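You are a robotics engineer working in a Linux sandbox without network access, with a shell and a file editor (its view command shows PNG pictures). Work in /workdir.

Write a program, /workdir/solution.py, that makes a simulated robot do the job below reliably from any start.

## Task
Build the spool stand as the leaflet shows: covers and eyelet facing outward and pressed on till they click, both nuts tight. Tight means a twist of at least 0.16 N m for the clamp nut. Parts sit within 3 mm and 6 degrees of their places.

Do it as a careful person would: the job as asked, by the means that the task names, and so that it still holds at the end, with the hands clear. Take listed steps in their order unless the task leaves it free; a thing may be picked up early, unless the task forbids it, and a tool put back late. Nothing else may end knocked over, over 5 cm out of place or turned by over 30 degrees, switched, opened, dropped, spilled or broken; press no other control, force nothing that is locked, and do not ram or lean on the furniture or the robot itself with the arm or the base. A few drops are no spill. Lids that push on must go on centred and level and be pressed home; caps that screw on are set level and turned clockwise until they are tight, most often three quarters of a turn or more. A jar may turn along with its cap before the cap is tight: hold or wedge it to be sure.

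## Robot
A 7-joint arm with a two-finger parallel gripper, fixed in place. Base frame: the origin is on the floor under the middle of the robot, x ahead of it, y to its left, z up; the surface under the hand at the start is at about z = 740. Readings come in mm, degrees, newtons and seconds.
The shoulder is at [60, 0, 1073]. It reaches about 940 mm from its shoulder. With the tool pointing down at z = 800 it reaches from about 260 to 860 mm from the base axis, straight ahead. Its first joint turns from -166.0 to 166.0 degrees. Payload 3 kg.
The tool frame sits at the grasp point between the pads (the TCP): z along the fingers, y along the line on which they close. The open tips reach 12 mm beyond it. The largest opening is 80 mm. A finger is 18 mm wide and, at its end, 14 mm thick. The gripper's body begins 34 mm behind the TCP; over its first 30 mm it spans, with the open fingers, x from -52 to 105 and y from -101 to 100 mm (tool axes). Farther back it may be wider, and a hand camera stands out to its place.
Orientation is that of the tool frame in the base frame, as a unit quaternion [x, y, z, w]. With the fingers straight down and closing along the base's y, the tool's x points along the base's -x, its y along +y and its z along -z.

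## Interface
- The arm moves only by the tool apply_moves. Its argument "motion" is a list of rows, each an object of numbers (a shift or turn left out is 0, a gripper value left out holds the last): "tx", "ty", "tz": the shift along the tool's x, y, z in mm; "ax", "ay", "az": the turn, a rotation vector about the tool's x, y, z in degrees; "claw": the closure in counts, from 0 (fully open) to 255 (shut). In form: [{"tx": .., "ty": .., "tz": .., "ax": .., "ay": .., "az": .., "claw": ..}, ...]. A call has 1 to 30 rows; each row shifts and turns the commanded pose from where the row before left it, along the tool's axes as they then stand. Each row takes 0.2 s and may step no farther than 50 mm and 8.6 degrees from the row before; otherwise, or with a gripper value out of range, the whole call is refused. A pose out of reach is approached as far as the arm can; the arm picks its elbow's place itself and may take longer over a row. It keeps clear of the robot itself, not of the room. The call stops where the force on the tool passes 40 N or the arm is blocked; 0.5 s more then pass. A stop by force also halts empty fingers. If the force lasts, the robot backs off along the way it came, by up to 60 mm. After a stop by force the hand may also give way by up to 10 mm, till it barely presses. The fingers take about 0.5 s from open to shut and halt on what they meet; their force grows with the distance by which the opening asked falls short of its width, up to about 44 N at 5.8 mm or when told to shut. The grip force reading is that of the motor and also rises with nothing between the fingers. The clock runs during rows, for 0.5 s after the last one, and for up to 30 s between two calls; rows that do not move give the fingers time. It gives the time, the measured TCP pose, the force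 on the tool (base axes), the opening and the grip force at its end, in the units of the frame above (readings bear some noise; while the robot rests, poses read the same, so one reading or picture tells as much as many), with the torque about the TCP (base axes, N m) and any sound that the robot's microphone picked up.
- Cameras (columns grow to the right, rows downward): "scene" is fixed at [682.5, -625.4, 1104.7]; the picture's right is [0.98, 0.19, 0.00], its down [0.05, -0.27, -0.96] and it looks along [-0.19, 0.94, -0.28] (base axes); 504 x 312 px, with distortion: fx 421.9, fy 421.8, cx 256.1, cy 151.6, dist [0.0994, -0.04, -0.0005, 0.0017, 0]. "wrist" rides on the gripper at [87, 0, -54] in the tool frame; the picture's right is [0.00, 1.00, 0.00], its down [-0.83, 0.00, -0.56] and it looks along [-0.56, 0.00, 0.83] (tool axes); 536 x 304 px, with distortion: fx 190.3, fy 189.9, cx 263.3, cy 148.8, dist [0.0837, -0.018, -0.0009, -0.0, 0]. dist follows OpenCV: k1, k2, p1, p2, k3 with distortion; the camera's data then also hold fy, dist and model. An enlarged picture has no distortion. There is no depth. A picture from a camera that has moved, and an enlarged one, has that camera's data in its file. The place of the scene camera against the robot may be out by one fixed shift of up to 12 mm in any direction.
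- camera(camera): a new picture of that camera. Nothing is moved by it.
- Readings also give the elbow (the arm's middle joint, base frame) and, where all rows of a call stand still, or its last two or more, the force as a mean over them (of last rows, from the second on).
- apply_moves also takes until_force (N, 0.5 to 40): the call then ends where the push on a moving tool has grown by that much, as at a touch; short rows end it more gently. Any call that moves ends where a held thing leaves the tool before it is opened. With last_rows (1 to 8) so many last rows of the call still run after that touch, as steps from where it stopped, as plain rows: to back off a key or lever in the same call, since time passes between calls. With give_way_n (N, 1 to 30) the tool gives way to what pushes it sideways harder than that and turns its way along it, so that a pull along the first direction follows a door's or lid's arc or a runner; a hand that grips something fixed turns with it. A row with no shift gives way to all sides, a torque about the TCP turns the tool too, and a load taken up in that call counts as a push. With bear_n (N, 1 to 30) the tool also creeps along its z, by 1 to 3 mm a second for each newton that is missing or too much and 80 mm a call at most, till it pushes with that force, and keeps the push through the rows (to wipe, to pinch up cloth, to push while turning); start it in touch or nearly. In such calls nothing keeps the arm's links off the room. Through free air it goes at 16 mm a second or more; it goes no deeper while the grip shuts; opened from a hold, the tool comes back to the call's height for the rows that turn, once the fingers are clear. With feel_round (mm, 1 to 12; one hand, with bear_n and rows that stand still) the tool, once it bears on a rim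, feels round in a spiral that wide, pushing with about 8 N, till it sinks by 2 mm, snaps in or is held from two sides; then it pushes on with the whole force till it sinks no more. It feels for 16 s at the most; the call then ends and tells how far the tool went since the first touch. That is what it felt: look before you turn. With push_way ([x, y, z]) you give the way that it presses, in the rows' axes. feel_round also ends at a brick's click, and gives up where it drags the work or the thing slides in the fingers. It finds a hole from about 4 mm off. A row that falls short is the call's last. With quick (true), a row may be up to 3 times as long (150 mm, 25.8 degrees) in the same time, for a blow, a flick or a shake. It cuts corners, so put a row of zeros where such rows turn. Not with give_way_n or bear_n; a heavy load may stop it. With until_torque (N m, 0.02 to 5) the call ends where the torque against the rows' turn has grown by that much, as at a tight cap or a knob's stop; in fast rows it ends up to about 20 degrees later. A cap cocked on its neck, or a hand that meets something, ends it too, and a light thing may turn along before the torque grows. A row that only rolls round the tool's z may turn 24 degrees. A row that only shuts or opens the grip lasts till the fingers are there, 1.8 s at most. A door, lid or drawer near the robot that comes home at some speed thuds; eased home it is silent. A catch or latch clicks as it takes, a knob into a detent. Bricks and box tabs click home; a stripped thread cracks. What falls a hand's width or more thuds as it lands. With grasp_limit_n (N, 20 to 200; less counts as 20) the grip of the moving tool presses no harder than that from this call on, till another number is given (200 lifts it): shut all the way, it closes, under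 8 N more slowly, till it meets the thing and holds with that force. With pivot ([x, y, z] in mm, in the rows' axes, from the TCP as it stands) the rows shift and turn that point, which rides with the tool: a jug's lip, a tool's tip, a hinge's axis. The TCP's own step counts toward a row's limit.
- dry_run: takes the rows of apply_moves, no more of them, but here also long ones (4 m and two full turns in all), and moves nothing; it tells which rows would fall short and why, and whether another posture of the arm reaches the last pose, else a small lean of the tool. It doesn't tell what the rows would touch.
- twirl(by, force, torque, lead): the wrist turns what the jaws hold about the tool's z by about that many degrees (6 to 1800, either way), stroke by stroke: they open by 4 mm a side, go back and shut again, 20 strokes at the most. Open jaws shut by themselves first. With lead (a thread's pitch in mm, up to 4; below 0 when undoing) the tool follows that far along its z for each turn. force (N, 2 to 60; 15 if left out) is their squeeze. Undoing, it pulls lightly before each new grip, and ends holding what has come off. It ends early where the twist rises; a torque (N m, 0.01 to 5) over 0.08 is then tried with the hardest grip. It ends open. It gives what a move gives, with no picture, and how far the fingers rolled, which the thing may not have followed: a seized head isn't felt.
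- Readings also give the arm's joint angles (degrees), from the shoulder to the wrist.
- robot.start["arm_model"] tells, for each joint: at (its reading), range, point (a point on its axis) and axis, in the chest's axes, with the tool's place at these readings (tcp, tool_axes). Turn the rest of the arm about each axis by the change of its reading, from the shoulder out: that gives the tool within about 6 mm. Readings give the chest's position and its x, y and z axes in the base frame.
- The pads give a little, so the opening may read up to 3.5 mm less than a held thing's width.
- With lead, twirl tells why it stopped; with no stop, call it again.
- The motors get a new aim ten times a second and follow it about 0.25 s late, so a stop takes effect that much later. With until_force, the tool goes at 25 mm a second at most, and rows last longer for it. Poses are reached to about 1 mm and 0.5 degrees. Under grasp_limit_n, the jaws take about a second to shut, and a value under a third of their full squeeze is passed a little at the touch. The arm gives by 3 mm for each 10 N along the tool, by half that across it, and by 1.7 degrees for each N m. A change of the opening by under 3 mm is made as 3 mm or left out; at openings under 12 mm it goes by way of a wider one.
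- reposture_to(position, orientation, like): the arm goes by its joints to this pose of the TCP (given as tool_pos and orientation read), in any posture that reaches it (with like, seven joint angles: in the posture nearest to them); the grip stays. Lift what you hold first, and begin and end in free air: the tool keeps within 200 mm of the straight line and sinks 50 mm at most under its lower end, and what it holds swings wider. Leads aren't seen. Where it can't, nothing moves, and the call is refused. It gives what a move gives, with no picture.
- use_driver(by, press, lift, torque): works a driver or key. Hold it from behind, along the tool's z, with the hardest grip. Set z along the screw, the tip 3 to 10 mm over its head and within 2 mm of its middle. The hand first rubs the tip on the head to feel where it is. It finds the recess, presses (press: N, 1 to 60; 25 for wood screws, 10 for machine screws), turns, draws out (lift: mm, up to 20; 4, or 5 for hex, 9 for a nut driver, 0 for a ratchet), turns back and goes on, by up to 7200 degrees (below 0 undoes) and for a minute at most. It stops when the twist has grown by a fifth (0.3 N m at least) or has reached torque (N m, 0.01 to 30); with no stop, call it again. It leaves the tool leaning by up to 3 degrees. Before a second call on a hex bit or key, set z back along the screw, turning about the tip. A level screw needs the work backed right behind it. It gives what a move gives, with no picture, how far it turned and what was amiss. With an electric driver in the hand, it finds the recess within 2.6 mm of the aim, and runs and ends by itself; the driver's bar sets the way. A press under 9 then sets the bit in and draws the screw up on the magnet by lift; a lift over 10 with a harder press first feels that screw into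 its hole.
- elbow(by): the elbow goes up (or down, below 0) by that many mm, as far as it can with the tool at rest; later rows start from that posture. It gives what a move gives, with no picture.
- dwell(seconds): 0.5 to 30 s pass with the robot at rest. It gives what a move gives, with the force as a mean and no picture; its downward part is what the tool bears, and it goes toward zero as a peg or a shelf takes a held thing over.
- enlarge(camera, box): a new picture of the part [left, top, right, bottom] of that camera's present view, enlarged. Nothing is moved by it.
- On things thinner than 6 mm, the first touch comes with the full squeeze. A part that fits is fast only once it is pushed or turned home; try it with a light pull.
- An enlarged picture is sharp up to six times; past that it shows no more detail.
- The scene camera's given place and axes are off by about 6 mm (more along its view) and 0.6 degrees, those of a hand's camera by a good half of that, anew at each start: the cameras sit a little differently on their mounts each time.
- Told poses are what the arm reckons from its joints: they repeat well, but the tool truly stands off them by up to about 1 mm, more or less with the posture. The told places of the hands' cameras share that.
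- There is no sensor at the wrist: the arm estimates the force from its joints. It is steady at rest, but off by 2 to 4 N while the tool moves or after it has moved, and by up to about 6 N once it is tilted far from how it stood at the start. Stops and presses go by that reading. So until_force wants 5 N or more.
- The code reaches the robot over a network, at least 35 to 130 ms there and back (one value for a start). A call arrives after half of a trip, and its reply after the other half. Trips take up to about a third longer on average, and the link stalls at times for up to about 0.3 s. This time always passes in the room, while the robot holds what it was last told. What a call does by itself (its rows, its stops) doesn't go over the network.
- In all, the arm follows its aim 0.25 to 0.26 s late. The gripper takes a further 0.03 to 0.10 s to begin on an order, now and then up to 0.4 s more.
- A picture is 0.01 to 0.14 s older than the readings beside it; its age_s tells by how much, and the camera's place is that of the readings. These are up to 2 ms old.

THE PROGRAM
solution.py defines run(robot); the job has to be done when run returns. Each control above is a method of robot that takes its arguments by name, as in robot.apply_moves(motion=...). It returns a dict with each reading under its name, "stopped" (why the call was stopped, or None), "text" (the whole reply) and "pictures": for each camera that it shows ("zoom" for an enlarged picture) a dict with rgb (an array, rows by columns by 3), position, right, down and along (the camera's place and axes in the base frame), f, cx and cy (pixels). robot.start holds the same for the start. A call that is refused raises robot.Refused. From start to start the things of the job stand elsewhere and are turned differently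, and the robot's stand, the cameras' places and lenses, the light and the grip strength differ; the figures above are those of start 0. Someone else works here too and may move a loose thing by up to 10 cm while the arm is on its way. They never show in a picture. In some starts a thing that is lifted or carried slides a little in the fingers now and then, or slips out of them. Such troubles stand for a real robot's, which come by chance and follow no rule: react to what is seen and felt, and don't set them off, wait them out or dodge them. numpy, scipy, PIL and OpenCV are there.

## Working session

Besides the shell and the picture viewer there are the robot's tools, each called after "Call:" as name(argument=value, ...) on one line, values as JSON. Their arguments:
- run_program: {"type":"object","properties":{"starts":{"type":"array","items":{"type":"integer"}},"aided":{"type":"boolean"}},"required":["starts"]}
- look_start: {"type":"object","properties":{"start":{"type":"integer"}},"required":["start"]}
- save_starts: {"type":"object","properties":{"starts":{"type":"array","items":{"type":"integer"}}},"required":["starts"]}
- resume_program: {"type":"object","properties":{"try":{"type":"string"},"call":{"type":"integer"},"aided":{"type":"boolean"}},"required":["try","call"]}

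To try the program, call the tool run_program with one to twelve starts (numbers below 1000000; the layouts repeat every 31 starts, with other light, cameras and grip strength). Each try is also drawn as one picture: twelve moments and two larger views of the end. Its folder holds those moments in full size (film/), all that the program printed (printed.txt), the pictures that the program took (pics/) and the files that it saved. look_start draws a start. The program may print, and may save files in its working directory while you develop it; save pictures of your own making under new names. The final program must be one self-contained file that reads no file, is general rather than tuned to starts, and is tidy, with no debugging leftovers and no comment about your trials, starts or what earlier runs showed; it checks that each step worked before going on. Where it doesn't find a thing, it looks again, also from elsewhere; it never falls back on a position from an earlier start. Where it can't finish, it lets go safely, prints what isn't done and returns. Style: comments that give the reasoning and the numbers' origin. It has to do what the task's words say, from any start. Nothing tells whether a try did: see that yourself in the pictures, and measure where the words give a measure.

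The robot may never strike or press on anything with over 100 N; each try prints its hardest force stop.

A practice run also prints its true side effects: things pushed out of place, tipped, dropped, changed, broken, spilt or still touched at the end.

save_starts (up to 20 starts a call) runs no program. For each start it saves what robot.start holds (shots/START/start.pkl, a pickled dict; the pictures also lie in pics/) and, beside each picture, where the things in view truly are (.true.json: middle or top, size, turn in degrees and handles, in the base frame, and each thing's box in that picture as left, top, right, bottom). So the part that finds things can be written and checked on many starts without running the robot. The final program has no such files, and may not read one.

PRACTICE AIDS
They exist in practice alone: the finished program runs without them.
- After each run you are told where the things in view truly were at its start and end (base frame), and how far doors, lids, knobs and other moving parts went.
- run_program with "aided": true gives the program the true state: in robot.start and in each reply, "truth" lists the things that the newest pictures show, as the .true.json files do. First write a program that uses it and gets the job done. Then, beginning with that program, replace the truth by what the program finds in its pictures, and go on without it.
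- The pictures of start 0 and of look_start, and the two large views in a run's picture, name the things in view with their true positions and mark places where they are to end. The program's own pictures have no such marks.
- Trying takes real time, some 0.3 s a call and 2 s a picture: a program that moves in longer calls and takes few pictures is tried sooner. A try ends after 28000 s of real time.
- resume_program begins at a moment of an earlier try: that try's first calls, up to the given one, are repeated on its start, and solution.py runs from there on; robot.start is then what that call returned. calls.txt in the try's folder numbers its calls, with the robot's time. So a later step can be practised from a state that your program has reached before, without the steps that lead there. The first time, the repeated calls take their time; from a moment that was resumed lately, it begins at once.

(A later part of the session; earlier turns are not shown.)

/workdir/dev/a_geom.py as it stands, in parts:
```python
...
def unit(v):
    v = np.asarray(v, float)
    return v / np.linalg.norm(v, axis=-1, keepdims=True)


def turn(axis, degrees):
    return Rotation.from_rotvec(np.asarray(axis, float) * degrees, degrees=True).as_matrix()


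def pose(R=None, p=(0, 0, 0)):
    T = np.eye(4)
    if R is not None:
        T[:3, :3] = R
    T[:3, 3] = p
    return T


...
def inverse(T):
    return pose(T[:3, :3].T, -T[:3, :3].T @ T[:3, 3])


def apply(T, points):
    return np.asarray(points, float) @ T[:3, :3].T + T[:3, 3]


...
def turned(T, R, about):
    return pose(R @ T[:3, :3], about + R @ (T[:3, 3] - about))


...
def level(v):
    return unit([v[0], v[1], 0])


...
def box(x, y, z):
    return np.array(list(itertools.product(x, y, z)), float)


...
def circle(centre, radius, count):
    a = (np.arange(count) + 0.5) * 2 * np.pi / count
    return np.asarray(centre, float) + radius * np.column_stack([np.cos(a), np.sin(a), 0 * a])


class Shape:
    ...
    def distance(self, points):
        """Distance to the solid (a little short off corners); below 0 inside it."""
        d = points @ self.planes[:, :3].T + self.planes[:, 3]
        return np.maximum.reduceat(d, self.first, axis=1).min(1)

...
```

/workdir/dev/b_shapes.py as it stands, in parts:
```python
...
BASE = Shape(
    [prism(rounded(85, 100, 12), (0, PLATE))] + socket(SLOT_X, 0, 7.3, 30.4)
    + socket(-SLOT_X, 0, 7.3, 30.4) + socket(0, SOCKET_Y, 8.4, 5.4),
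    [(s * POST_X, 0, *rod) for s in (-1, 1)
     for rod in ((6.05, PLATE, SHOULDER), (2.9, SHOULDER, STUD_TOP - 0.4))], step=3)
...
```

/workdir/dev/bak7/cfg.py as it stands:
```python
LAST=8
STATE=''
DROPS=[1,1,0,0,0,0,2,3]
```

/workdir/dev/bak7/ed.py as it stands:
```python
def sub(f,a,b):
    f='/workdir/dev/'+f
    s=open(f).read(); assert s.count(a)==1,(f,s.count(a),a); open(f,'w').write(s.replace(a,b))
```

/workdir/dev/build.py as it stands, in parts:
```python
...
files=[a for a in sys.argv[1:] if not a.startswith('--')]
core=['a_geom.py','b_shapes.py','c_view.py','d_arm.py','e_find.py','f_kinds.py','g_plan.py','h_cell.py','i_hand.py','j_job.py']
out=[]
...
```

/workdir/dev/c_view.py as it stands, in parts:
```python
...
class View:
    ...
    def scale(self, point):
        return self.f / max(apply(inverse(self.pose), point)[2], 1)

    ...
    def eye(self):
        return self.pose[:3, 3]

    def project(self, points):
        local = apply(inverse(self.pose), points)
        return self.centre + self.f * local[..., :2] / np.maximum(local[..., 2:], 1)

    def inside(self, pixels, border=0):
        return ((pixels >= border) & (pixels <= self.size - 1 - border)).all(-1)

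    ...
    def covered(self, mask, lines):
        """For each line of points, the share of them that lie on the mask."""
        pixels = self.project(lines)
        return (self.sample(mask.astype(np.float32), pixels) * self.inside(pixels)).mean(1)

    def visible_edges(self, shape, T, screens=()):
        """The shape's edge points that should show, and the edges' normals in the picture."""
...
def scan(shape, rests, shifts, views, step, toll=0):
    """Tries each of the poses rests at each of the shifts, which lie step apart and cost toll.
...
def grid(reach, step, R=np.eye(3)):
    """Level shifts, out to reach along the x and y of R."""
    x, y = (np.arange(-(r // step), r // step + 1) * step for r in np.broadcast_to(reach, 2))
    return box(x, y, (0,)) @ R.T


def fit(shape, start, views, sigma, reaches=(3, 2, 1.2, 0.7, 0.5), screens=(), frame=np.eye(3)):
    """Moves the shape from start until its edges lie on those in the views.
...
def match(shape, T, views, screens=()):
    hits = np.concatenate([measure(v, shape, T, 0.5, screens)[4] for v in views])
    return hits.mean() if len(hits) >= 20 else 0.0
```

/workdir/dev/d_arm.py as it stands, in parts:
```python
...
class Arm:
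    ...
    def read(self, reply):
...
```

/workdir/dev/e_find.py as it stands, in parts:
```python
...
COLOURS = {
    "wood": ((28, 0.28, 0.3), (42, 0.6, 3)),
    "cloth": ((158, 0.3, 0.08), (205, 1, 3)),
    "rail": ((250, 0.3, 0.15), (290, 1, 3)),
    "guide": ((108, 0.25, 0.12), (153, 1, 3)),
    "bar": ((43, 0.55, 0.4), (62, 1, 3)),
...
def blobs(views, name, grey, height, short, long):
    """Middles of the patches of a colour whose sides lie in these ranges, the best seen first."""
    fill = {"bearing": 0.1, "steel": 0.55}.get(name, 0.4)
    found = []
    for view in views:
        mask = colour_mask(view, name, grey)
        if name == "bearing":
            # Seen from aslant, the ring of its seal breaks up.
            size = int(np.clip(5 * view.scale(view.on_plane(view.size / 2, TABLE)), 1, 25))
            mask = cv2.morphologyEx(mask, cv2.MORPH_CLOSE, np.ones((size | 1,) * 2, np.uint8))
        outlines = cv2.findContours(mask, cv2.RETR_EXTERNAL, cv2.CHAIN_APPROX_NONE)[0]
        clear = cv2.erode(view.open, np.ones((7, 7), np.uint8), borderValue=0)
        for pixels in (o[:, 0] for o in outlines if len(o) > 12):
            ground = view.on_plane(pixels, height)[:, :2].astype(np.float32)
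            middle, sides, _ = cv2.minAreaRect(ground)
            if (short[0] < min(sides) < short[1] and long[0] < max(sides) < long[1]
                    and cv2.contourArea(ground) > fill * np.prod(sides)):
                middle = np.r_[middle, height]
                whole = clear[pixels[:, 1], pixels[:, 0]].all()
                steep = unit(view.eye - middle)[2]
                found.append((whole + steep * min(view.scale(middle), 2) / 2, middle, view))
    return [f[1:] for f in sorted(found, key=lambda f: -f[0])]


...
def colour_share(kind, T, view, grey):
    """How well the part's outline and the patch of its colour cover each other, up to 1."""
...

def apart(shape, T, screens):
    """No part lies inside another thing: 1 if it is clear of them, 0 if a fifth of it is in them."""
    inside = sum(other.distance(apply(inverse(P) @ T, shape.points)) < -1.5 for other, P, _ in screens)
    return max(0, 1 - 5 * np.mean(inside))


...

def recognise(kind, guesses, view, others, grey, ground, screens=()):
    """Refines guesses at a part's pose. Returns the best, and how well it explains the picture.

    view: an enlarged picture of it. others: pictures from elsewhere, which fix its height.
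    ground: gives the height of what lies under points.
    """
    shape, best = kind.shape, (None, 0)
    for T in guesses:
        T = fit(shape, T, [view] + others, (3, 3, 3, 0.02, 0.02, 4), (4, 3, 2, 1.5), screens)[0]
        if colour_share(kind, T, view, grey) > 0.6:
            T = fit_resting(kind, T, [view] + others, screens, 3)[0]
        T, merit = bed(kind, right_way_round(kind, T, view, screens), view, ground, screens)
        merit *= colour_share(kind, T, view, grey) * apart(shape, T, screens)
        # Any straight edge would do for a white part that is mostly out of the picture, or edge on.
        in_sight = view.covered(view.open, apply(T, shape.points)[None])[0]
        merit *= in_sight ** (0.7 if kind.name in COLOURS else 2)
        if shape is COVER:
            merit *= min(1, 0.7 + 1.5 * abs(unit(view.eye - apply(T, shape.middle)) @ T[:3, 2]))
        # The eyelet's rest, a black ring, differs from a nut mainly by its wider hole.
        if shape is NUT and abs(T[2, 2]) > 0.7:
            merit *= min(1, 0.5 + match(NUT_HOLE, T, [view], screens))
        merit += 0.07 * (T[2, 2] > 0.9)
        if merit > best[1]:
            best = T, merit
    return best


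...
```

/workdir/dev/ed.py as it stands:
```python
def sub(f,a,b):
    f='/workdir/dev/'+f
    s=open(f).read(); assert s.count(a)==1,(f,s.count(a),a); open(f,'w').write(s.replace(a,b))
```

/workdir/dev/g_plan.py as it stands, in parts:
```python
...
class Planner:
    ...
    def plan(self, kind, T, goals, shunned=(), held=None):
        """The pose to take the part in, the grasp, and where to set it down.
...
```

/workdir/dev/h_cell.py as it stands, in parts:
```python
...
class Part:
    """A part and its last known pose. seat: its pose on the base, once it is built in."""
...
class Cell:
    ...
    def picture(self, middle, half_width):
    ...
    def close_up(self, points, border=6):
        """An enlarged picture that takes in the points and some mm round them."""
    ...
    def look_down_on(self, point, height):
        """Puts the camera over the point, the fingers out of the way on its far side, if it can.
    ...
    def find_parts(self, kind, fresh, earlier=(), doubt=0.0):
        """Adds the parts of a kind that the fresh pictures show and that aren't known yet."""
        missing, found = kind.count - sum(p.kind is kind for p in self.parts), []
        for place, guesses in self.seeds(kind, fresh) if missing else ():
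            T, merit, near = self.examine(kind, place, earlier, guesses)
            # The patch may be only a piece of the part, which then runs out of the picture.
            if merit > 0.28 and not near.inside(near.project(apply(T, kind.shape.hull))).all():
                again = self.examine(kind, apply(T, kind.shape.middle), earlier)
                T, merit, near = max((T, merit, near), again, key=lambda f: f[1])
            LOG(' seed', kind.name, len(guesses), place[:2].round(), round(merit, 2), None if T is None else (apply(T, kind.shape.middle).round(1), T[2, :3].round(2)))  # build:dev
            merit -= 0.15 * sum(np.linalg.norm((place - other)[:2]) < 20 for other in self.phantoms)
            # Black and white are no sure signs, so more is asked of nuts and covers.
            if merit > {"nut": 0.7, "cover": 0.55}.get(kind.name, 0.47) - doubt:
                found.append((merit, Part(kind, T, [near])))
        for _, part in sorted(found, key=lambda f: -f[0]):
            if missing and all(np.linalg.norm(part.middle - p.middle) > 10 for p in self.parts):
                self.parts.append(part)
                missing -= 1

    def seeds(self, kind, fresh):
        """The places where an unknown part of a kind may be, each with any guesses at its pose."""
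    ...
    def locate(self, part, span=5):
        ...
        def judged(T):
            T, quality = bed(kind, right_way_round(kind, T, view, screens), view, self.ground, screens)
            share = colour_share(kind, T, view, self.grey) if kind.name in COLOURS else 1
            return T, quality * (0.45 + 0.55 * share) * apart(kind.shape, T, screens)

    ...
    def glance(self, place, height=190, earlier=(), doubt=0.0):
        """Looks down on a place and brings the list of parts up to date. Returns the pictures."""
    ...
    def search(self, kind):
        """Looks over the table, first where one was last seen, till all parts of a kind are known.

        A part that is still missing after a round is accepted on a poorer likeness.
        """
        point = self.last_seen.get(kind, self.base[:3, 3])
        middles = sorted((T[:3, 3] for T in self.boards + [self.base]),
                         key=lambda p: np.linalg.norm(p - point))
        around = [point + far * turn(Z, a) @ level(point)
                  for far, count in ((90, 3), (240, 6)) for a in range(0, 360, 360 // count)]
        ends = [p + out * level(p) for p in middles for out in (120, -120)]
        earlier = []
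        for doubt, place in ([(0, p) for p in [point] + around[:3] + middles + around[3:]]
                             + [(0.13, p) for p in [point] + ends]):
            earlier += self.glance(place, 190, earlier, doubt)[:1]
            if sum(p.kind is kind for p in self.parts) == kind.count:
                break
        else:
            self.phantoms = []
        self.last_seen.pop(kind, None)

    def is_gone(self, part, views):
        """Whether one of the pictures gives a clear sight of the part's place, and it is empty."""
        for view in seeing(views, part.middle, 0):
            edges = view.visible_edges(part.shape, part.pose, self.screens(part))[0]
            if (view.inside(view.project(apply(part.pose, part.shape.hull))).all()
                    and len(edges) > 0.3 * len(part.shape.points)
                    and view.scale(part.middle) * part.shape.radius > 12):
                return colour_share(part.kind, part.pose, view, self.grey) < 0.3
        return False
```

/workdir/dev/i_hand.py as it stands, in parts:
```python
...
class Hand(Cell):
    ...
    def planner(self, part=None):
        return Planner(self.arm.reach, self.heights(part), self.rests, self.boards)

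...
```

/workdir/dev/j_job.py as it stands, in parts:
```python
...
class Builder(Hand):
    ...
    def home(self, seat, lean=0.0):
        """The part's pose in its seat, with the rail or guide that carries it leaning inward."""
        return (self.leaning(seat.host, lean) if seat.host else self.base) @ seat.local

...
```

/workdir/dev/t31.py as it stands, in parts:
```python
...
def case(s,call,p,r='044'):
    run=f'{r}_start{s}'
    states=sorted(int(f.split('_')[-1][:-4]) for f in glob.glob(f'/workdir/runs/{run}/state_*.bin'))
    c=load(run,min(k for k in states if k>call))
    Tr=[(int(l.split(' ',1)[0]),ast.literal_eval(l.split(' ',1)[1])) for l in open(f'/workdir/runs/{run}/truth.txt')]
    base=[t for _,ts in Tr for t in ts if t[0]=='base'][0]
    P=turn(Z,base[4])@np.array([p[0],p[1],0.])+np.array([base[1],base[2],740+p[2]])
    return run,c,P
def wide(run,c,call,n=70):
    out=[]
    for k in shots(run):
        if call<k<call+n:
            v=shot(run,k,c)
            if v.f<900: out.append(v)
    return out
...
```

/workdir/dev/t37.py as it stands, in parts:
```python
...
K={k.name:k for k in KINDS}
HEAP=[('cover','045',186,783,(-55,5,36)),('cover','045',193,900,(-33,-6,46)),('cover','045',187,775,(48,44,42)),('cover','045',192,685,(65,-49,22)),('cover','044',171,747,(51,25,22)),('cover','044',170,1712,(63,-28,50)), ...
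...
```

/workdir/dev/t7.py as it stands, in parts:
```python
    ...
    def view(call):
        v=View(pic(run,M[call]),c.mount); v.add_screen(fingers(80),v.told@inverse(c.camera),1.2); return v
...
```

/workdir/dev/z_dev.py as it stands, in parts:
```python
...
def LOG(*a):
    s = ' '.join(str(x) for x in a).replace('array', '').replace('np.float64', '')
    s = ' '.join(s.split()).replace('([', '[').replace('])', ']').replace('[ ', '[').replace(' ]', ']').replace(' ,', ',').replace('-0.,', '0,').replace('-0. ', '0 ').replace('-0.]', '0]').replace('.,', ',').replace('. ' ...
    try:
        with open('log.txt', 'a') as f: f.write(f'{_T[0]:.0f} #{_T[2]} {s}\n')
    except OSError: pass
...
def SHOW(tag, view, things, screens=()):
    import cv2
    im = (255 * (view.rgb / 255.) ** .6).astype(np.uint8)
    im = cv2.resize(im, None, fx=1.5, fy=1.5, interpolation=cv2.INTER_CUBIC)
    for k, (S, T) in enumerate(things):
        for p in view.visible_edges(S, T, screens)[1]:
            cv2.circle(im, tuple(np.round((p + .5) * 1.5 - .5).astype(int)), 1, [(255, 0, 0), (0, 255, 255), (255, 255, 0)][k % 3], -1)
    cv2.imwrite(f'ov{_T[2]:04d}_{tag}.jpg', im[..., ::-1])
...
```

View /tmp/m.png

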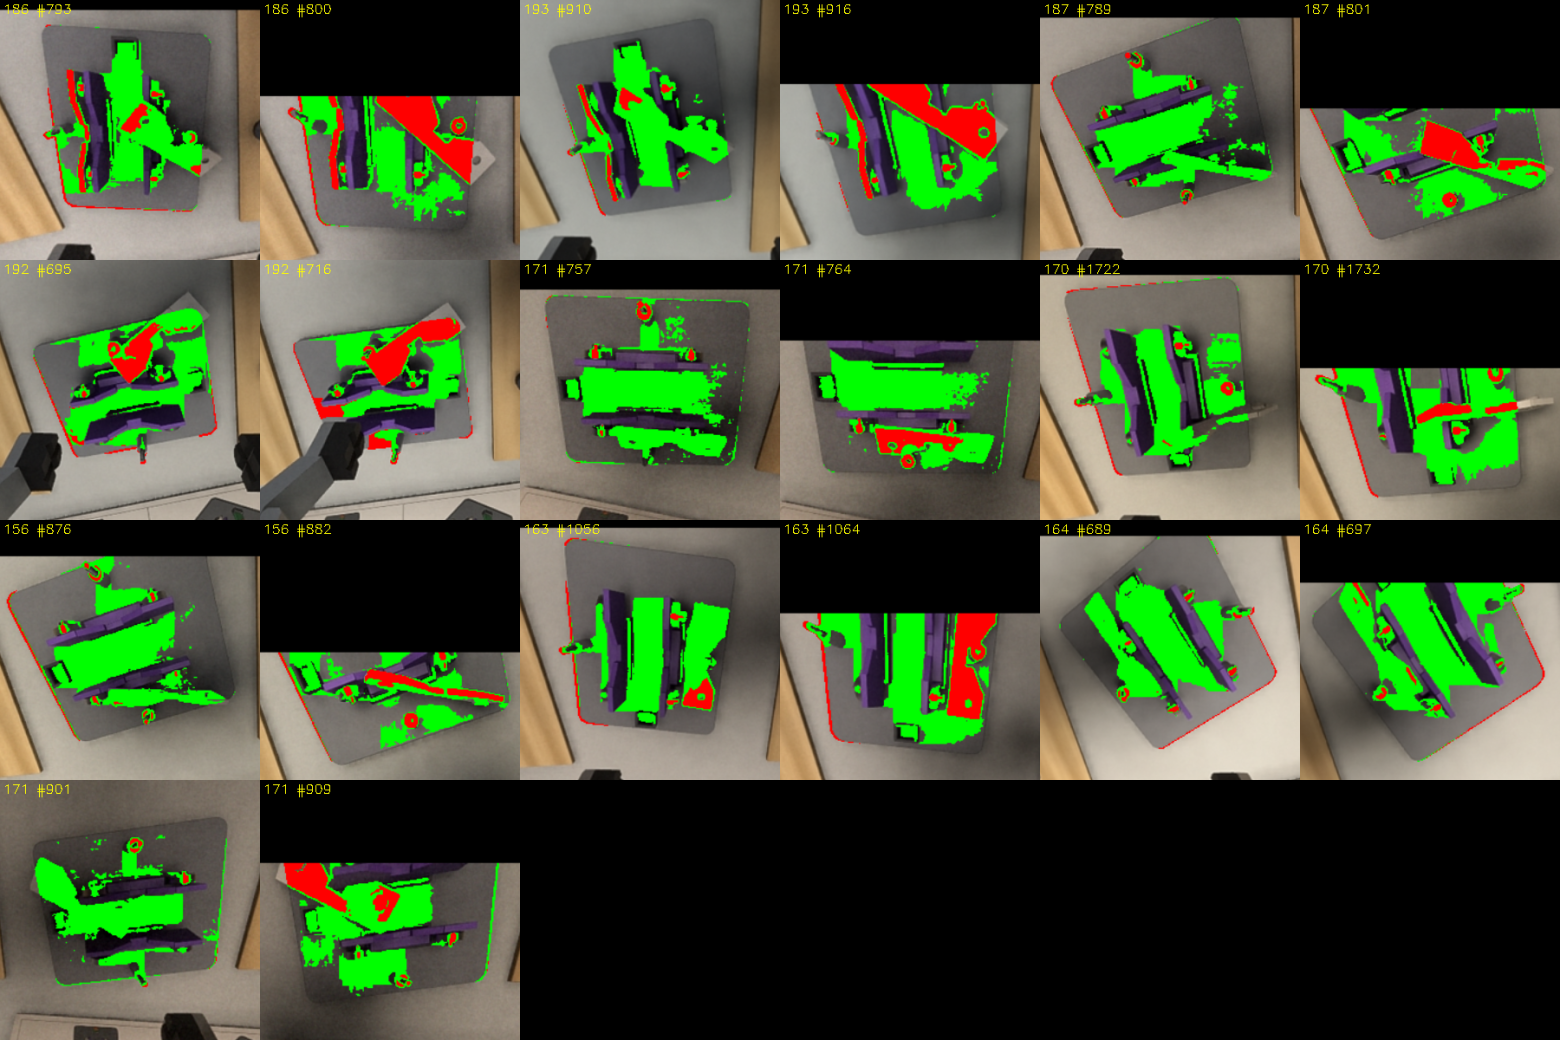

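```bash
cd /workdir/dev; cat > t38.py <<'E'
from t37 import *
def guess_heaped(kind,view,others,known,base,N=40):
    shape=kind.shape
    blank=copy.copy(view); blank.open=view.open.copy()
    for S,T,_ in known:
        px=view.visible_edges(S,T,[k for k in known if k[1] is not T])[1]
        for q in px: cv2.circle(blank.open,tuple(q.round().astype(int).tolist()),int(1.7*view.scale(base[:3,3])+.5),0,-1)
    rests=[]
    for yaw,roll,pitch,h in itertools.product(range(0,360,8),range(0,180,30),(-22,0,22),(20,42)):
        R=turn(Z,yaw)@turn(Y,pitch)@turn(X,roll)
        rests.append(pose(R,base[:3,3]+h*Z-R@shape.middle))
    t=time.time()
    starts=scan(shape,rests,grid(92,4),[blank],4)[:N]
    t1=time.time()
    fits=[]
    for T in starts:
        for P in (T,T@turned(np.eye(4),turn(Y,180),2.5*Z)):
            fits.append(fit(shape,P,[view],(5,5,8,10,10,5),(5,4,3,2,1.5,1,0.7)))
    order=np.argsort([-f[1] for f in fits])
    return fits[order[0]],order[0]//2,[round(fits[i][1],2) for i in order[:40:4]],round(t1-t),round(time.time()-t1)
for name,r,s,call,p in HEAP[int(sys.argv[1])::2]:
    run,c,P=case(s,call,p,r); allv=wide(run,c,call,45); kind=K[name]
    c.parts=[q for q in c.parts if q.seat is not None]
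    v=next(v for v in allv if v.f<250 and v.eye[2]>900)
    v=max((w for w in allv if np.linalg.norm(w.eye-v.eye)<3),key=lambda w:w.inside(w.project(circle(P,62,12))).mean()**8*w.f)
    known=[(q.shape,q.pose,0.7) for q in c.parts]+[(BASE,c.base,0.3)]
    (T,q),rank,qs,t1,t2=guess_heaped(kind,v,[],known,c.base)
    print(s,v.call,round(v.f),round(q,2),(apply(T,kind.shape.middle)-P).round(),T[2,:3].round(2),rank,qs,t1,t2,flush=True)
E
(python3 t38.py 0 > /tmp/o0 2>&1 & python3 t38.py 1 > /tmp/o1 2>&1; wait); cat /tmp/o0 /tmp/o1 | sed 's/np.float64//g'
```

```text
186 793 200 0.91 [ 120. -149.  -43.] [-0.35  0.72 -0.6 ] 3 [(0.91), (0.72), (0.69), (0.65), (0.58), (0.55), (0.52), (0.52), (0.5), (0.49)] 57 1
187 799 560 0.81 [0. 1. 1.] [-0.32  0.86  0.41] 22 [(0.81), (0.54), (0.42), (0.4), (0.39), (0.35), (0.35), (0.34), (0.33), (0.3)] 52 1
171 757 200 0.92 [92. 29. 10.] [0.39 0.73 0.55] 22 [(0.92), (0.87), (0.84), (0.7), (0.66), (0.62), (0.61), (0.6), (0.59), (0.57)] 50 1
156 876 200 0.86 [  94. -167.  -45.] [0.29 0.74 0.61] 1 [(0.86), (0.78), (0.7), (0.69), (0.62), (0.6), (0.58), (0.55), (0.54), (0.52)] 52 1
164 692 400 0.68 [-126.  184.  -66.] [0.14 0.81 0.56] 1 [(0.68), (0.64), (0.61), (0.6), (0.59), (0.56), (0.48), (0.45), (0.39), (0.36)] 54 1
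193 910 200 0.77 [145. -98. -31.] [ 0.35  0.69 -0.64] 5 [(0.77), (0.59), (0.56), (0.55), (0.53), (0.5), (0.48), (0.47), (0.46), (0.45)] 57 1
192 700 567 0.77 [ 17. 119.  22.] [-0.63  0.69  0.36] 20 [(0.77), (0.65), (0.57), (0.46), (0.41), (0.4), (0.39), (0.37), (0.36), (0.33)] 52 1
170 1722 200 0.88 [ 125. -174.  -53.] [0.33 0.67 0.67] 29 [(0.88), (0.6), (0.56), (0.55), (0.53), (0.53), (0.51), (0.5), (0.48), (0.46)] 49 1
163 1056 200 0.98 [-1.  0.  1.] [ 0.03 -0.01 -1.  ] 28 [(0.98), (0.73), (0.71), (0.66), (0.64), (0.59), (0.56), (0.52), (0.52), (0.51)] 52 1
171 902 401 0.72 [ 1.  1. -4.] [-0.14  0.03 -0.99] 28 [(0.72), (0.67), (0.62), (0.58), (0.49), (0.47), (0.45), (0.43), (0.41), (0.39)] 53 1
```

```bash
cd /workdir/dev; python3 - <<'E'
s=open('t38.py').read()
s=s.replace("        rests.append(pose(R,base[:3,3]+h*Z-R@shape.middle))","        if abs(R[:,2]@unit(view.eye-base[:3,3]))>0.45: rests.append(pose(R,base[:3,3]+h*Z-R@shape.middle))")
s=s.replace("grid(92,4),[blank],4)[:N]","grid((70,60),4,base[:3,:3]),[blank],4)[:N]").replace("N=40","N=100")
s=s.replace("    order=","    fits=[(T,q*(abs(T[:3,2]@unit(view.eye-apply(T,shape.middle)))>0.3)*view.covered(view.open,apply(T,shape.points)[None])[0]**2*apart(shape,T,known)) for T,q in fits]\n    order=")
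open('t38.py','w').write(s)
E
(python3 t38.py 0 > /tmp/o0 2>&1 & python3 t38.py 1 > /tmp/o1 2>&1; wait); cat /tmp/o0 /tmp/o1 | sed 's/np.float64//g'
```

```text
186 793 200 0.72 [ 0.  0. -1.] [ 0.41  0.16 -0.9 ] 1 [(0.72), (0.71), (0.67), (0.61), (0.55), (0.52), (0.46), (0.44), (0.42), (0.4)] 17 3
187 799 560 0.37 [ 21. -29.  -1.] [-0.39  0.13 -0.91] 40 [(0.37), (0.33), (0.28), (0.26), (0.25), (0.23), (0.22), (0.22), (0.21), (0.21)] 18 3
171 757 200 0.54 [-1.  2. 26.] [-0.44 -0.22 -0.87] 16 [(0.54), (0.46), (0.44), (0.42), (0.41), (0.4), (0.39), (0.38), (0.37), (0.36)] 18 3
156 876 200 0.49 [ 12.   3. -10.] [ 0.05  0.19 -0.98] 50 [(0.49), (0.44), (0.42), (0.38), (0.37), (0.36), (0.35), (0.35), (0.34), (0.33)] 18 3
164 692 400 0.84 [-1.  1. -2.] [ 0.    0.88 -0.47] 1 [(0.84), (0.65), (0.48), (0.45), (0.4), (0.34), (0.33), (0.32), (0.31), (0.3)] 18 3
193 910 200 0.84 [-0.  0.  1.] [ 0.12  0.63 -0.77] 0 [(0.84), (0.54), (0.46), (0.44), (0.42), (0.34), (0.33), (0.32), (0.31), (0.29)] 18 3
192 700 567 0.79 [ 0. -0.  0.] [0.22 0.3  0.93] 27 [(0.79), (0.79), (0.77), (0.75), (0.74), (0.73), (0.69), (0.5), (0.24), (0.12)] 18 2
170 1722 200 0.54 [ 10. -51. -62.] [0.06 0.42 0.9 ] 25 [(0.54), (0.4), (0.34), (0.32), (0.31), (0.3), (0.29), (0.28), (0.28), (0.27)] 17 3
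163 1056 200 0.99 [-1. -0.  3.] [ 0.04 -0.06 -1.  ] 3 [(0.99), (0.98), (0.98), (0.98), (0.98), (0.79), (0.76), (0.73), (0.7), (0.68)] 18 3
171 902 401 0.72 [ 1.  1. -4.] [-0.14  0.03 -0.99] 2 [(0.72), (0.68), (0.64), (0.57), (0.52), (0.48), (0.45), (0.42), (0.36), (0.35)] 18 3
```

```bash
cd /workdir/dev; PYTHONPATH=. python3 - <<'E'
from ed import sub
sub('e_find.py','''def recognise(''','''def find_heaped(shape, view, base, screens):
    """The pose of a long part that lies any way on the stand and shows a face, and its merit.

    Its colour is lost in the shadows there, so it is sought by the edges that nothing explains.
    """
    blanked, middle = copy.deepcopy(view), base[:3, 3]
    for other, T, _ in screens:
        for pixel in view.visible_edges(other, T, [s for s in screens if s[1] is not T])[1]:
            cv2.circle(blanked.open, pixel.round().astype(int).tolist(), round(1.7 * view.scale(middle)), 0, -1)
    turns = [turn(Z, yaw) @ turn(Y, pitch) @ turn(X, roll)
             for yaw, pitch, roll in box(range(0, 360, 8), (-22, 0, 22), range(0, 180, 30))]
    rests = [pose(R, middle + up * Z - R @ shape.middle) for R in turns for up in (20, 42)
             if abs(R[:, 2] @ unit(view.eye - middle)) > 0.45]
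    best = None, 0
    for start in scan(shape, rests, grid((70, 60), 4, base[:3, :3]), [blanked], 4)[:100]:
        for T in start, start @ turned(np.eye(4), turn(Y, 180), 2.5 * Z):
            T, merit = fit(shape, T, [view], (5, 5, 8, 10, 10, 5), (5, 4, 3, 2, 1.5, 1, 0.7))
            merit *= plausible(shape, T, view, screens, 2) * (abs(T[:3, 2] @ unit(view.eye - middle)) > 0.3)
            if merit > best[1]:
                best = T, merit
    return best


def recognise(''')
sub('e_find.py','''def apart(shape, T, screens):
    """No part lies inside another thing: 1 if it is clear of them, 0 if a fifth of it is in them."""
    inside = sum(other.distance(apply(inverse(P) @ T, shape.points)) < -1.5 for other, P, _ in screens)
    return max(0, 1 - 5 * np.mean(inside))
''','''def plausible(shape, T, view, screens, strict):
    """Falls from 1 as a pose puts a part inside other things, or out of the picture.

    strict: the power to which its share in the picture is raised.
    """
    points = apply(T, shape.points)
    inside = sum(other.distance(apply(inverse(P), points)) < -1.5 for other, P, _ in screens)
    return max(0, 1 - 5 * np.mean(inside)) * view.covered(view.open, points[None])[0] ** strict
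''')
sub('e_find.py','''        merit *= colour_share(kind, T, view, grey) * apart(shape, T, screens)
''','''        merit *= colour_share(kind, T, view, grey)
''')
sub('e_find.py','''        in_sight = view.covered(view.open, apply(T, shape.points)[None])[0]
        merit *= in_sight ** (0.7 if kind.name in COLOURS else 2)
''','''        merit *= plausible(shape, T, view, screens, 0.7 if kind.name in COLOURS else 2)
''')
sub('h_cell.py','''apart(kind.shape, T, screens)''','''plausible(kind.shape, T, view, screens, 0)''')
sub('h_cell.py','''        earlier = []
        for doubt, place in ([(0, p) for p in [point] + around[:3] + middles + around[3:]]
                             + [(0.13, p) for p in [point] + ends]):
            earlier += self.glance(place, 190, earlier, doubt)[:1]
            if sum(p.kind is kind for p in self.parts) == kind.count:
                break
''','''        earlier = []
        for doubt, place in ([(0, p) for p in [point] + around[:3] + middles + around[3:]]
                             + [(0.13, p) for p in [point] + ends]):
            earlier += self.glance(place, 190, earlier, doubt)[:1]
            if place is around[2] and kind.shape.radius > 50:
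                self.search_stand(kind)
            if not self.missing(kind):
                break
''')
sub('h_cell.py','''    def is_gone(self, part, views):''','''    def search_stand(self, kind):
        """Looks from three sides for a long part that has fallen across the stand."""
        middle, screens = self.base[:3, 3], self.screens()
        for aside in (0, 70, -70):
            if self.missing(kind) and self.look_down_on(middle + aside * self.base[:3, 0] + 40 * level(middle) * 0, 190):
                view = self.close_up(circle(middle, 110, 12), 0)
                T, merit = find_heaped(kind.shape, view, self.base, screens + [(BASE, self.base, 0.3)])
                LOG(' heaped', kind.name, round(merit, 2), None if T is None else (apply(T, kind.shape.middle).round(1), T[2, :3].round(2)))  # build:dev
                SHOW('heaped', view, [(kind.shape, T)] if T is not None else [])  # build:dev
                if merit > 0.62 - 0.0:
                    self.parts.append(Part(kind, T, [view]))

    def missing(self, kind):
        return kind.count - sum(p.kind is kind for p in self.parts)

    def is_gone(self, part, views):''')
sub('h_cell.py',' + 40 * level(middle) * 0, 190',', 190')
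sub('h_cell.py','0.62 - 0.0','0.62')
sub('h_cell.py','''        missing, found = kind.count - sum(p.kind is kind for p in self.parts), []
        for place, guesses in self.seeds(kind, fresh) if missing else ():''','''        found = []
        for place, guesses in self.seeds(kind, fresh) if self.missing(kind) else ():''')
sub('h_cell.py','''            if missing and all(np.linalg.norm(part.middle - p.middle) > 10 for p in self.parts):
                self.parts.append(part)
                missing -= 1
''','''            if self.missing(kind) and all(np.linalg.norm(part.middle - p.middle) > 10 for p in self.parts):
                self.parts.append(part)
''')
sub('h_cell.py','''                return colour_share(part.kind, part.pose, view, self.grey) < 0.3
''','''                return (colour_share(part.kind, part.pose, view, self.grey) < 0.3
                        and match(part.shape, part.pose, [view], self.screens(part)) < 0.6)
''')
E
grep -n "def look_down_on" -A16 h_cell.py | head -3; cat > t38.py <<'E'
from t37 import *
for name,r,s,call,p in (HEAP+[('rail','044',157,208,(1,-13,32)),('rail','044',155,271,(52,-1,33))])[int(sys.argv[1])::2]:
    run,c,P=case(s,call,p,r); allv=wide(run,c,call,45); kind=K[name]
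    c.parts=[q for q in c.parts if q.seat is not None]
    v=next(v for v in allv if v.f<250 and v.eye[2]>900)
    v=max((w for w in allv if np.linalg.norm(w.eye-v.eye)<3),key=lambda w:w.inside(w.project(circle(P,62,12))).mean()**8*w.f)
    t=time.time(); T,q=find_heaped(kind.shape,v,c.base,c.screens()+[(BASE,c.base,0.3)])
    print(s,v.call,round(v.f),round(q,2),(apply(T,kind.shape.middle)-P).round(),T[2,:3].round(2),round(time.time()-t),flush=True)
    if q>0.62:
        part=Part(kind,T); c.parts.append(part); seat=next(x for x in c.seats if not x.done and x.kind is kind)
        try:
            T,g,on=c.planner(part).plan(kind,part.pose,c.home(seat)[None]); print('   plan',g.width,g.known,g.final,on is not None)
        except Setback as e: print('   plan',e)
E
(python3 t38.py 0 > /tmp/o0 2>&1 & python3 t38.py 1 > /tmp/o1 2>&1; wait); cat /tmp/o0 /tmp/o1 | sed 's/np.float64//g'; rm -f log.txt
```

```text
66:    def look_down_on(self, point, height):
67-        """Puts the camera over the point, the fingers out of the way on its far side, if it can.
68-
186 793 200 0.72 [ 0.  0. -1.] [ 0.41  0.16 -0.9 ] 21
   plan 35.3 True False True
187 799 560 0.37 [ 21. -29.  -1.] [-0.39  0.13 -0.91] 22
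171 757 200 0.54 [-1.  2. 26.] [-0.44 -0.22 -0.87] 20
156 876 200 0.49 [ 12.   3. -10.] [ 0.05  0.19 -0.98] 21
164 692 400 0.84 [-1.  1. -2.] [ 0.    0.88 -0.47] 20
   plan 5 False False True
157 219 526 0.67 [ 2. -1. -0.] [-0.    0.81  0.59] 21
   plan 48.4 True False True
193 910 200 0.84 [-0.  0.  1.] [ 0.12  0.63 -0.77] 21
   plan 48.4 True False True
192 700 567 0.79 [ 0. -0.  0.] [0.22 0.3  0.93] 20
   plan 48.4 True False True
170 1722 200 0.54 [ 10. -51. -62.] [0.06 0.42 0.9 ] 20
163 1056 200 0.99 [-1. -0.  3.] [ 0.04 -0.06 -1.  ] 20
   plan no way to take the cover
171 902 401 0.72 [ 1.  1. -4.] [-0.14  0.03 -0.99] 19
   plan 35.3 True False True
155 283 505 0.34 [ 6. 20. 11.] [ 0.03 -0.1   0.99] 23
```

```bash
cd /workdir/dev; ls; wc -l *.py | tail -60; cat cfg.py; cat mk.py; cat build.py
```

```text
a_geom.py
b_shapes.py
bak1
bak2
bak3
bak4
bak5
bak6
bak7
build.py
c_view.py
cfg.py
d_arm.py
e1.py
e10.py
e11.py
e2.py
e3.py
e4.py
e5.py
e6.py
e7.py
e8.py
e9.py
e_find.py
ed.py
f_kinds.py
fit0.pkl
fit1.pkl
g_plan.py
h_cell.py
i_hand.py
j_job.py
k_run.py
lint.py
mk.py
old_arm.py
p1.py
p2.py
rect.py
show.sh
t1.py
t10.py
t11.py
t12.py
t13.py
t14.py
t15.py
t16.py
t17.py
t18.py
t19.py
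t2.py
t20.py
t21.py
t22.py
t23.py
t24.py
t25.py
t26.py
t27.py
t28.py
t29.py
t3.py
t30.py
t31.py
t32.py
t33.py
t34.py
t35.py
t36.py
t37.py
t38.py
t4.py
t5.py
t6.py
t7.py
t8.py
t9.py
t_bench.py
t_col.py
t_dims.py
t_dims2.py
t_find.py
t_find2.py
t_find3.py
t_grasps.py
t_ik.py
t_lib.py
t_m.py
t_plan.py
t_shapes0.py
t_state.py
tr.py
trace.txt
x0.py
x1.py
x2.py
x3.py
x4.py
x5.py
x_lib.py
z_dev.py
    13 t11.py
    18 t12.py
    17 t13.py
    17 t14.py
    14 t15.py
    24 t16.py
    18 t17.py
    13 t18.py
    14 t19.py
     7 t2.py
    27 t20.py
    13 t21.py
    18 t22.py
    20 t23.py
    19 t24.py
    14 t25.py
    10 t26.py
    23 t27.py
    16 t28.py
    14 t29.py
    11 t3.py
    30 t30.py
    34 t31.py
    20 t32.py
    19 t33.py
    15 t34.py
    27 t35.py
    14 t36.py
    17 t37.py
    13 t38.py
    15 t4.py
    20 t5.py
    30 t6.py
    42 t7.py
    12 t8.py
    12 t9.py
    15 t_bench.py
    30 t_col.py
    50 t_dims.py
    31 t_dims2.py
    24 t_find.py
    20 t_find2.py
    23 t_find3.py
     7 t_grasps.py
    13 t_ik.py
    24 t_lib.py
     5 t_m.py
    17 t_plan.py
    19 t_shapes0.py
    39 t_state.py
     9 tr.py
    22 x0.py
    16 x1.py
    17 x2.py
    19 x3.py
    35 x4.py
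     9 x5.py
    41 x_lib.py
    63 z_dev.py
  4747 total
LAST=8
STATE=''
DROPS=[0,1,0,0,0,0,1,2]; CAP=4800
# mk.py LAST [run k]
import sys,base64,pickle,zlib,subprocess
last=int(sys.argv[1]); st=''
if len(sys.argv)>2:
    b=open(f'/workdir/runs/{sys.argv[2]}/state_{sys.argv[3]}.bin','rb').read(); st=base64.b64encode(b).decode()
    print('resume at call',pickle.loads(zlib.decompress(b))['call'])
open('/workdir/dev/cfg.py','w').write(f'LAST={last}\nSTATE={st!r}\n')
subprocess.run(['python3','/workdir/dev/build.py','cfg.py','x0.py','e5.py'])
import sys,re
final='--final' in sys.argv
files=[a for a in sys.argv[1:] if not a.startswith('--')]
core=['a_geom.py','b_shapes.py','c_view.py','d_arm.py','e_find.py','f_kinds.py','g_plan.py','h_cell.py','i_hand.py','j_job.py']
out=[]
for f in ([] if final else ['z_dev.py'])+core+files:
    s=open('/workdir/dev/'+f).read()
    s=''.join(l for l in s.splitlines(True) if '# build:drop' not in l and not (final and '# build:dev' in l))
    out.append(s.strip('\n')+'\n')
open('/workdir/solution.py','w').write('\n\n'.join(out))
compile(open('/workdir/solution.py').read(),'s','exec')
```

```bash
cd /workdir/dev; python3 build.py --final k_run.py; python3 lint.py; wc /workdir/solution.py; cat z_dev.py; cat x0.py; cat e11.py; cat k_run.py; cat t30.py
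```

```text
undefined []
unused global []
unused attr set()
lines 2554 longest [113, 112, 111, 110, 109, 109, 108, 108, 108, 108, 108, 107]
  2554  16672 127771 /workdir/solution.py
import pickle, time, base64, zlib
import numpy as np
np.set_printoptions(suppress=True, linewidth=200)
_LOG = []
_T = [0, time.time(), 0]
def LOG(*a):
    s = ' '.join(str(x) for x in a).replace('array', '').replace('np.float64', '')
    s = ' '.join(s.split()).replace('([', '[').replace('])', ']').replace('[ ', '[').replace(' ]', ']').replace(' ,', ',').replace('-0.,', '0,').replace('-0. ', '0 ').replace('-0.]', '0]').replace('.,', ',').replace('. ', ' ').replace('.]', ']').replace(',', '')
    try:
        with open('log.txt', 'a') as f: f.write(f'{_T[0]:.0f} #{_T[2]} {s}\n')
    except OSError: pass
def NOTE(r):
    _T[0] = r['t']
    with open('joints.txt', 'a') as f: f.write(f"{_T[2]} {r['tool_pos']} {r['joint angles']} {r['elbow']}\n")
    extra = {k: v for k, v in r.items() if k not in ('stopped', 'text', 't', 'tool_pos', 'orientation', 'ft_force', 'wrist_torque', 'opening', 'grasp_force', 'joint angles', 'elbow', 'chest position', 'chest axes', 'arm_model', 'pictures', 'truth', 'mean force', "joints allow a turn about the tool's z of")}
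    extra = {k: v for k, v in extra.items() if not k.startswith('stopped') and 'its own' not in k and 'so far' not in k}
    st = r['stopped']
    if st and 'by as much as was asked' in st: st = None
    if st or extra: LOG('   !', st, extra or '', r['ft_force'])
class Counting:
    def __init__(s, robot): s.r = robot; s.start = robot.start; s.Refused = robot.Refused
    def __getattr__(s, n):
        f = getattr(s.r, n)
        def call(**k):
            _T[2] += 1
            if time.time() - _T[1] > globals().get('CAP', 9000): raise Enough
            r = f(**k)
            if n == 'enlarge' and r.get('truth'):
                L = [(t['name'].split()[-1], *(int(x) for x in t['centre']), int(t['yaw']), t['tilt']) for t in r['truth'] if 'yaw' in t and 'tilt' in t and 'centre' in t]
                with open('truth.txt', 'a') as o: o.write(f'{_T[2]} {L}\n')
            return r
        return call

def SHOW(tag, view, things, screens=()):
    import cv2
    im = (255 * (view.rgb / 255.) ** .6).astype(np.uint8)
    im = cv2.resize(im, None, fx=1.5, fy=1.5, interpolation=cv2.INTER_CUBIC)
    for k, (S, T) in enumerate(things):
        for p in view.visible_edges(S, T, screens)[1]:
            cv2.circle(im, tuple(np.round((p + .5) * 1.5 - .5).astype(int)), 1, [(255, 0, 0), (0, 255, 255), (255, 255, 0)][k % 3], -1)
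    cv2.imwrite(f'ov{_T[2]:04d}_{tag}.jpg', im[..., ::-1])
def KEEP(tag, view, **k):
    pic = dict(rgb=view.rgb, f=view.f, cx=view.centre[0], cy=view.centre[1], position=view.told[:3, 3], right=view.told[:3, 0], down=view.told[:3, 1], along=view.told[:3, 2])
    import cv2
    pic['rgb'] = cv2.imencode('.png', view.rgb)[1]
    with open('keep.pkl', 'ab') as f: pickle.dump(dict(tag=tag, call=_T[2], pic=pic, mount=np.linalg.inv(view.told) @ view.pose, **k), f)

def TRACE(*a):
    try:
        with open('trace.txt', 'a') as f: f.write(f'{_T[0]:.0f} #{_T[2]} ' + ' '.join(str(x) for x in a) + '\n')
    except OSError: pass
class Enough(Exception): pass
_START = [None]
def MARK(c, seat):
    k = c.seats.index(seat)
    if not c.held and not c.way_out:
        c.arm.send([{'tz': 0}])
        idx = {id(p): i for i, p in enumerate(c.parts)}
        S = dict(start=_START[0], mount=c.mount, grey=c.grey, boards=c.boards, base=c.base, leaflet=c.leaflet, parts=[(p.kind.name, p.pose, p.seat) for p in c.parts],
                 seats=[(idx.get(id(s.part)), s.done) for s in c.seats], last_seen={k.name: v for k, v in c.last_seen.items()}, fixed=c.fixed.z.astype(np.float16), rests=c.rests.z.astype(np.float16), camera=c.camera, lens=c.lens, frame=c.frame, call=_T[2])
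        open(f'state_{_T[2]}.bin', 'wb').write(zlib.compress(pickle.dumps(S)))
    LOG('STEP', k, seat.kind.name, round(time.time() - _T[1]))
    if k >= LAST: raise Enough
def restore(robot):
    robot=Counting(robot); KIND={k.name:k for k in KINDS}
    if not STATE:
        start={k:v for k,v in robot.start.items() if k not in ('pictures','truth')}
        start['pictures']={'wrist':{**robot.start['pictures']['wrist'],'rgb':robot.start['pictures']['wrist']['rgb']*0}}
        _START[0]=start
        return robot,Builder(robot)
    S=pickle.loads(zlib.decompress(base64.b64decode(STATE))); start=_START[0]=S['start']; _T[2]=S['call']
    robot.start={**start,**{k:v for k,v in robot.start.items() if k!='pictures'}}
    c=Builder(robot)
    for n in 'mount grey boards base leaflet camera lens frame'.split(): setattr(c,n,S[n])
    c.fixed=Heights(S['fixed'].astype(np.float32)); c.rests=Heights(S['rests'].astype(np.float32))
    for n,T,seat in S['parts']:
        c.parts.append(Part(KIND[n],T)); c.parts[-1].seat=seat
    if 'built' in S: S['seats']=[(i,True) for i in S['built'].values()]
    for s,(i,done) in zip(c.seats,S['seats']): s.part,s.done=None if i is None else c.parts[i],done
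    c.last_seen={KIND[k]:v for k,v in S.get('last_seen',{}).items()}
    c.surveyed=True
    return robot,c
def truth(robot,c,name,near=70):
    r=robot.enlarge(camera='wrist',box=[130,50,400,204])
    return [(t['centre'],t['yaw'],t['tilt']) for t in r.get('truth',[]) if name in t['name'] and np.linalg.norm(np.array(t['centre'])-c.arm.place)<near]
def run(robot):
    import traceback
    robot,c=restore(robot)
    rng=np.random.default_rng(int(abs(robot.start['tool_pos'][0])*10))
    left={id(s):n for s,n in zip(c.seats,DROPS)}
    flag=[None]; fetch,go,fill=c.fetch,c.go,c.fill
    class Dropped(Exception): pass
    def fetch2(kind,goals):
        p=fetch(kind,goals); seat=next(s for s in c.seats if not s.done)
        flag[0]=seat if left.get(id(seat)) else None
        return p
    def go2(goal):
        seat,flag[0]=flag[0],None
        path=c.way_to(goal)
        if not seat or not path: return go(goal)
        left[id(seat)]-=1
        ok=[i for i,T in enumerate(path) if np.linalg.norm((apply(T@inverse(c.grasp.tool),c.held.shape.middle)-c.base[:3,3])[:2])<115] or [len(path)-1]
        c.move(path[:rng.choice(ok)+1])
        LOG('DROP',c.held.kind.name,apply(inverse(c.base),c.held.middle).round())
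        c.arm.send([{'claw':c.arm.counts(c.grasp.opening)}]+[{'tz':0}]*3); c.arm.jaws(0)
        raise Dropped
    def fill2(seat):
        try: fill(seat)
        except Dropped: c.recover()
    c.fetch,c.go,c.fill=fetch2,go2,fill2
    try:
        c.build()
        c.withdraw()
        LOG('DONE',round(time.time()-_T[1])); print('done')
    except Enough: print('enough')
    except Exception as e:
        LOG(traceback.format_exc()[-700:]); print('failed',repr(e),[s.done for s in c.seats].index(False))
from j_job import *  # build:drop


def run(robot):
    builder = Builder(robot)
    try:
        builder.build()
    except Exception as trouble:
        print(f"Giving up: {trouble}")
    builder.withdraw()
    left = [seat.kind.name for seat in builder.seats if not seat.done]
    print("Not built in: " + ", ".join(left) if left else "The spool stand is built.")
import sys,glob,re,ast,numpy as np
for d in sorted(glob.glob(f'/workdir/runs/{sys.argv[1]}_*')):
    L=open(d+'/log.txt').read().splitlines()
    Tr=[(int(l.split(' ',1)[0]),ast.literal_eval(l.split(' ',1)[1])) for l in open(d+'/truth.txt')]
    base=[t for _,ts in Tr for t in ts if t[0]=='base'][0]
    drops=[(i,int(l.split()[1][1:]),l) for i,l in enumerate(L) if ' DROP ' in l]
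    print(d.split('/')[-1])
    for n,(i,call,l) in enumerate(drops):
        kind=l.split()[3]; j=drops[n+1][0] if n+1<len(drops) else len(L)
        a=np.radians(base[4]); R=np.array([[np.cos(a),np.sin(a)],[-np.sin(a),np.cos(a)]])
        at=np.array([float(x) for x in re.search(r'\[(.*)\]',l).group(1).split()])
        seen={}
        for c,ts in Tr:
            if call<c<call+25:
                for t in ts:
                    if t[0]==kind:
                        p=R@(np.array(t[1:3])-base[1:3])
                        if not (abs(p[1])<4 and abs(abs(p[0])-(31 if kind=='rail' else 40))<3 and t[3] in (772,778)) and np.linalg.norm(p-at[:2])<110: seen[(*p.round().astype(int).tolist(),t[3]-740,(t[4]-base[4]+180)%360-180,t[5])]=1
        # up to the next grip that leads to an insertion
        ev=[]; 
        for x in L[i+1:j]:
            if 'SETBACK' in x: ev.append(re.sub(r'.*SETBACK (Setback\()?.','',x)[:22].replace(' ','_'))
            elif ' rescues ' in x: ev.append('R'+x.split()[3])
            elif ' grip ' in x: ev.append('g')
            elif ' before ' in x: ev.append('IN'); break
        out=[]
        for e in ev:
            if out and out[-1][0]==e: out[-1][1]+=1
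            else: out.append([e,1])
        print('  ',call,kind,at.astype(int),list(seen)[:1],' '.join(e+(f'*{n}' if n>1 else '') for e,n in out)[:230], 'END' if j==len(L) and 'IN' not in ev else '')
```

```bash
cd /workdir/dev; cp /workdir/solution.py /workdir/dev/final_a.py; python3 mk.py 13; echo "DROPS=[0,0,0,1,0,1,0,0,1,1,0,1,1]; CAP=7000" >> cfg.py; python3 build.py cfg.py x0.py e11.py; tail -5 /workdir/solution.py
```

```text
        c.withdraw()
        LOG('DONE',round(time.time()-_T[1])); print('done')
    except Enough: print('enough')
    except Exception as e:
        LOG(traceback.format_exc()[-700:]); print('failed',repr(e),[s.done for s in c.seats].index(False))
```

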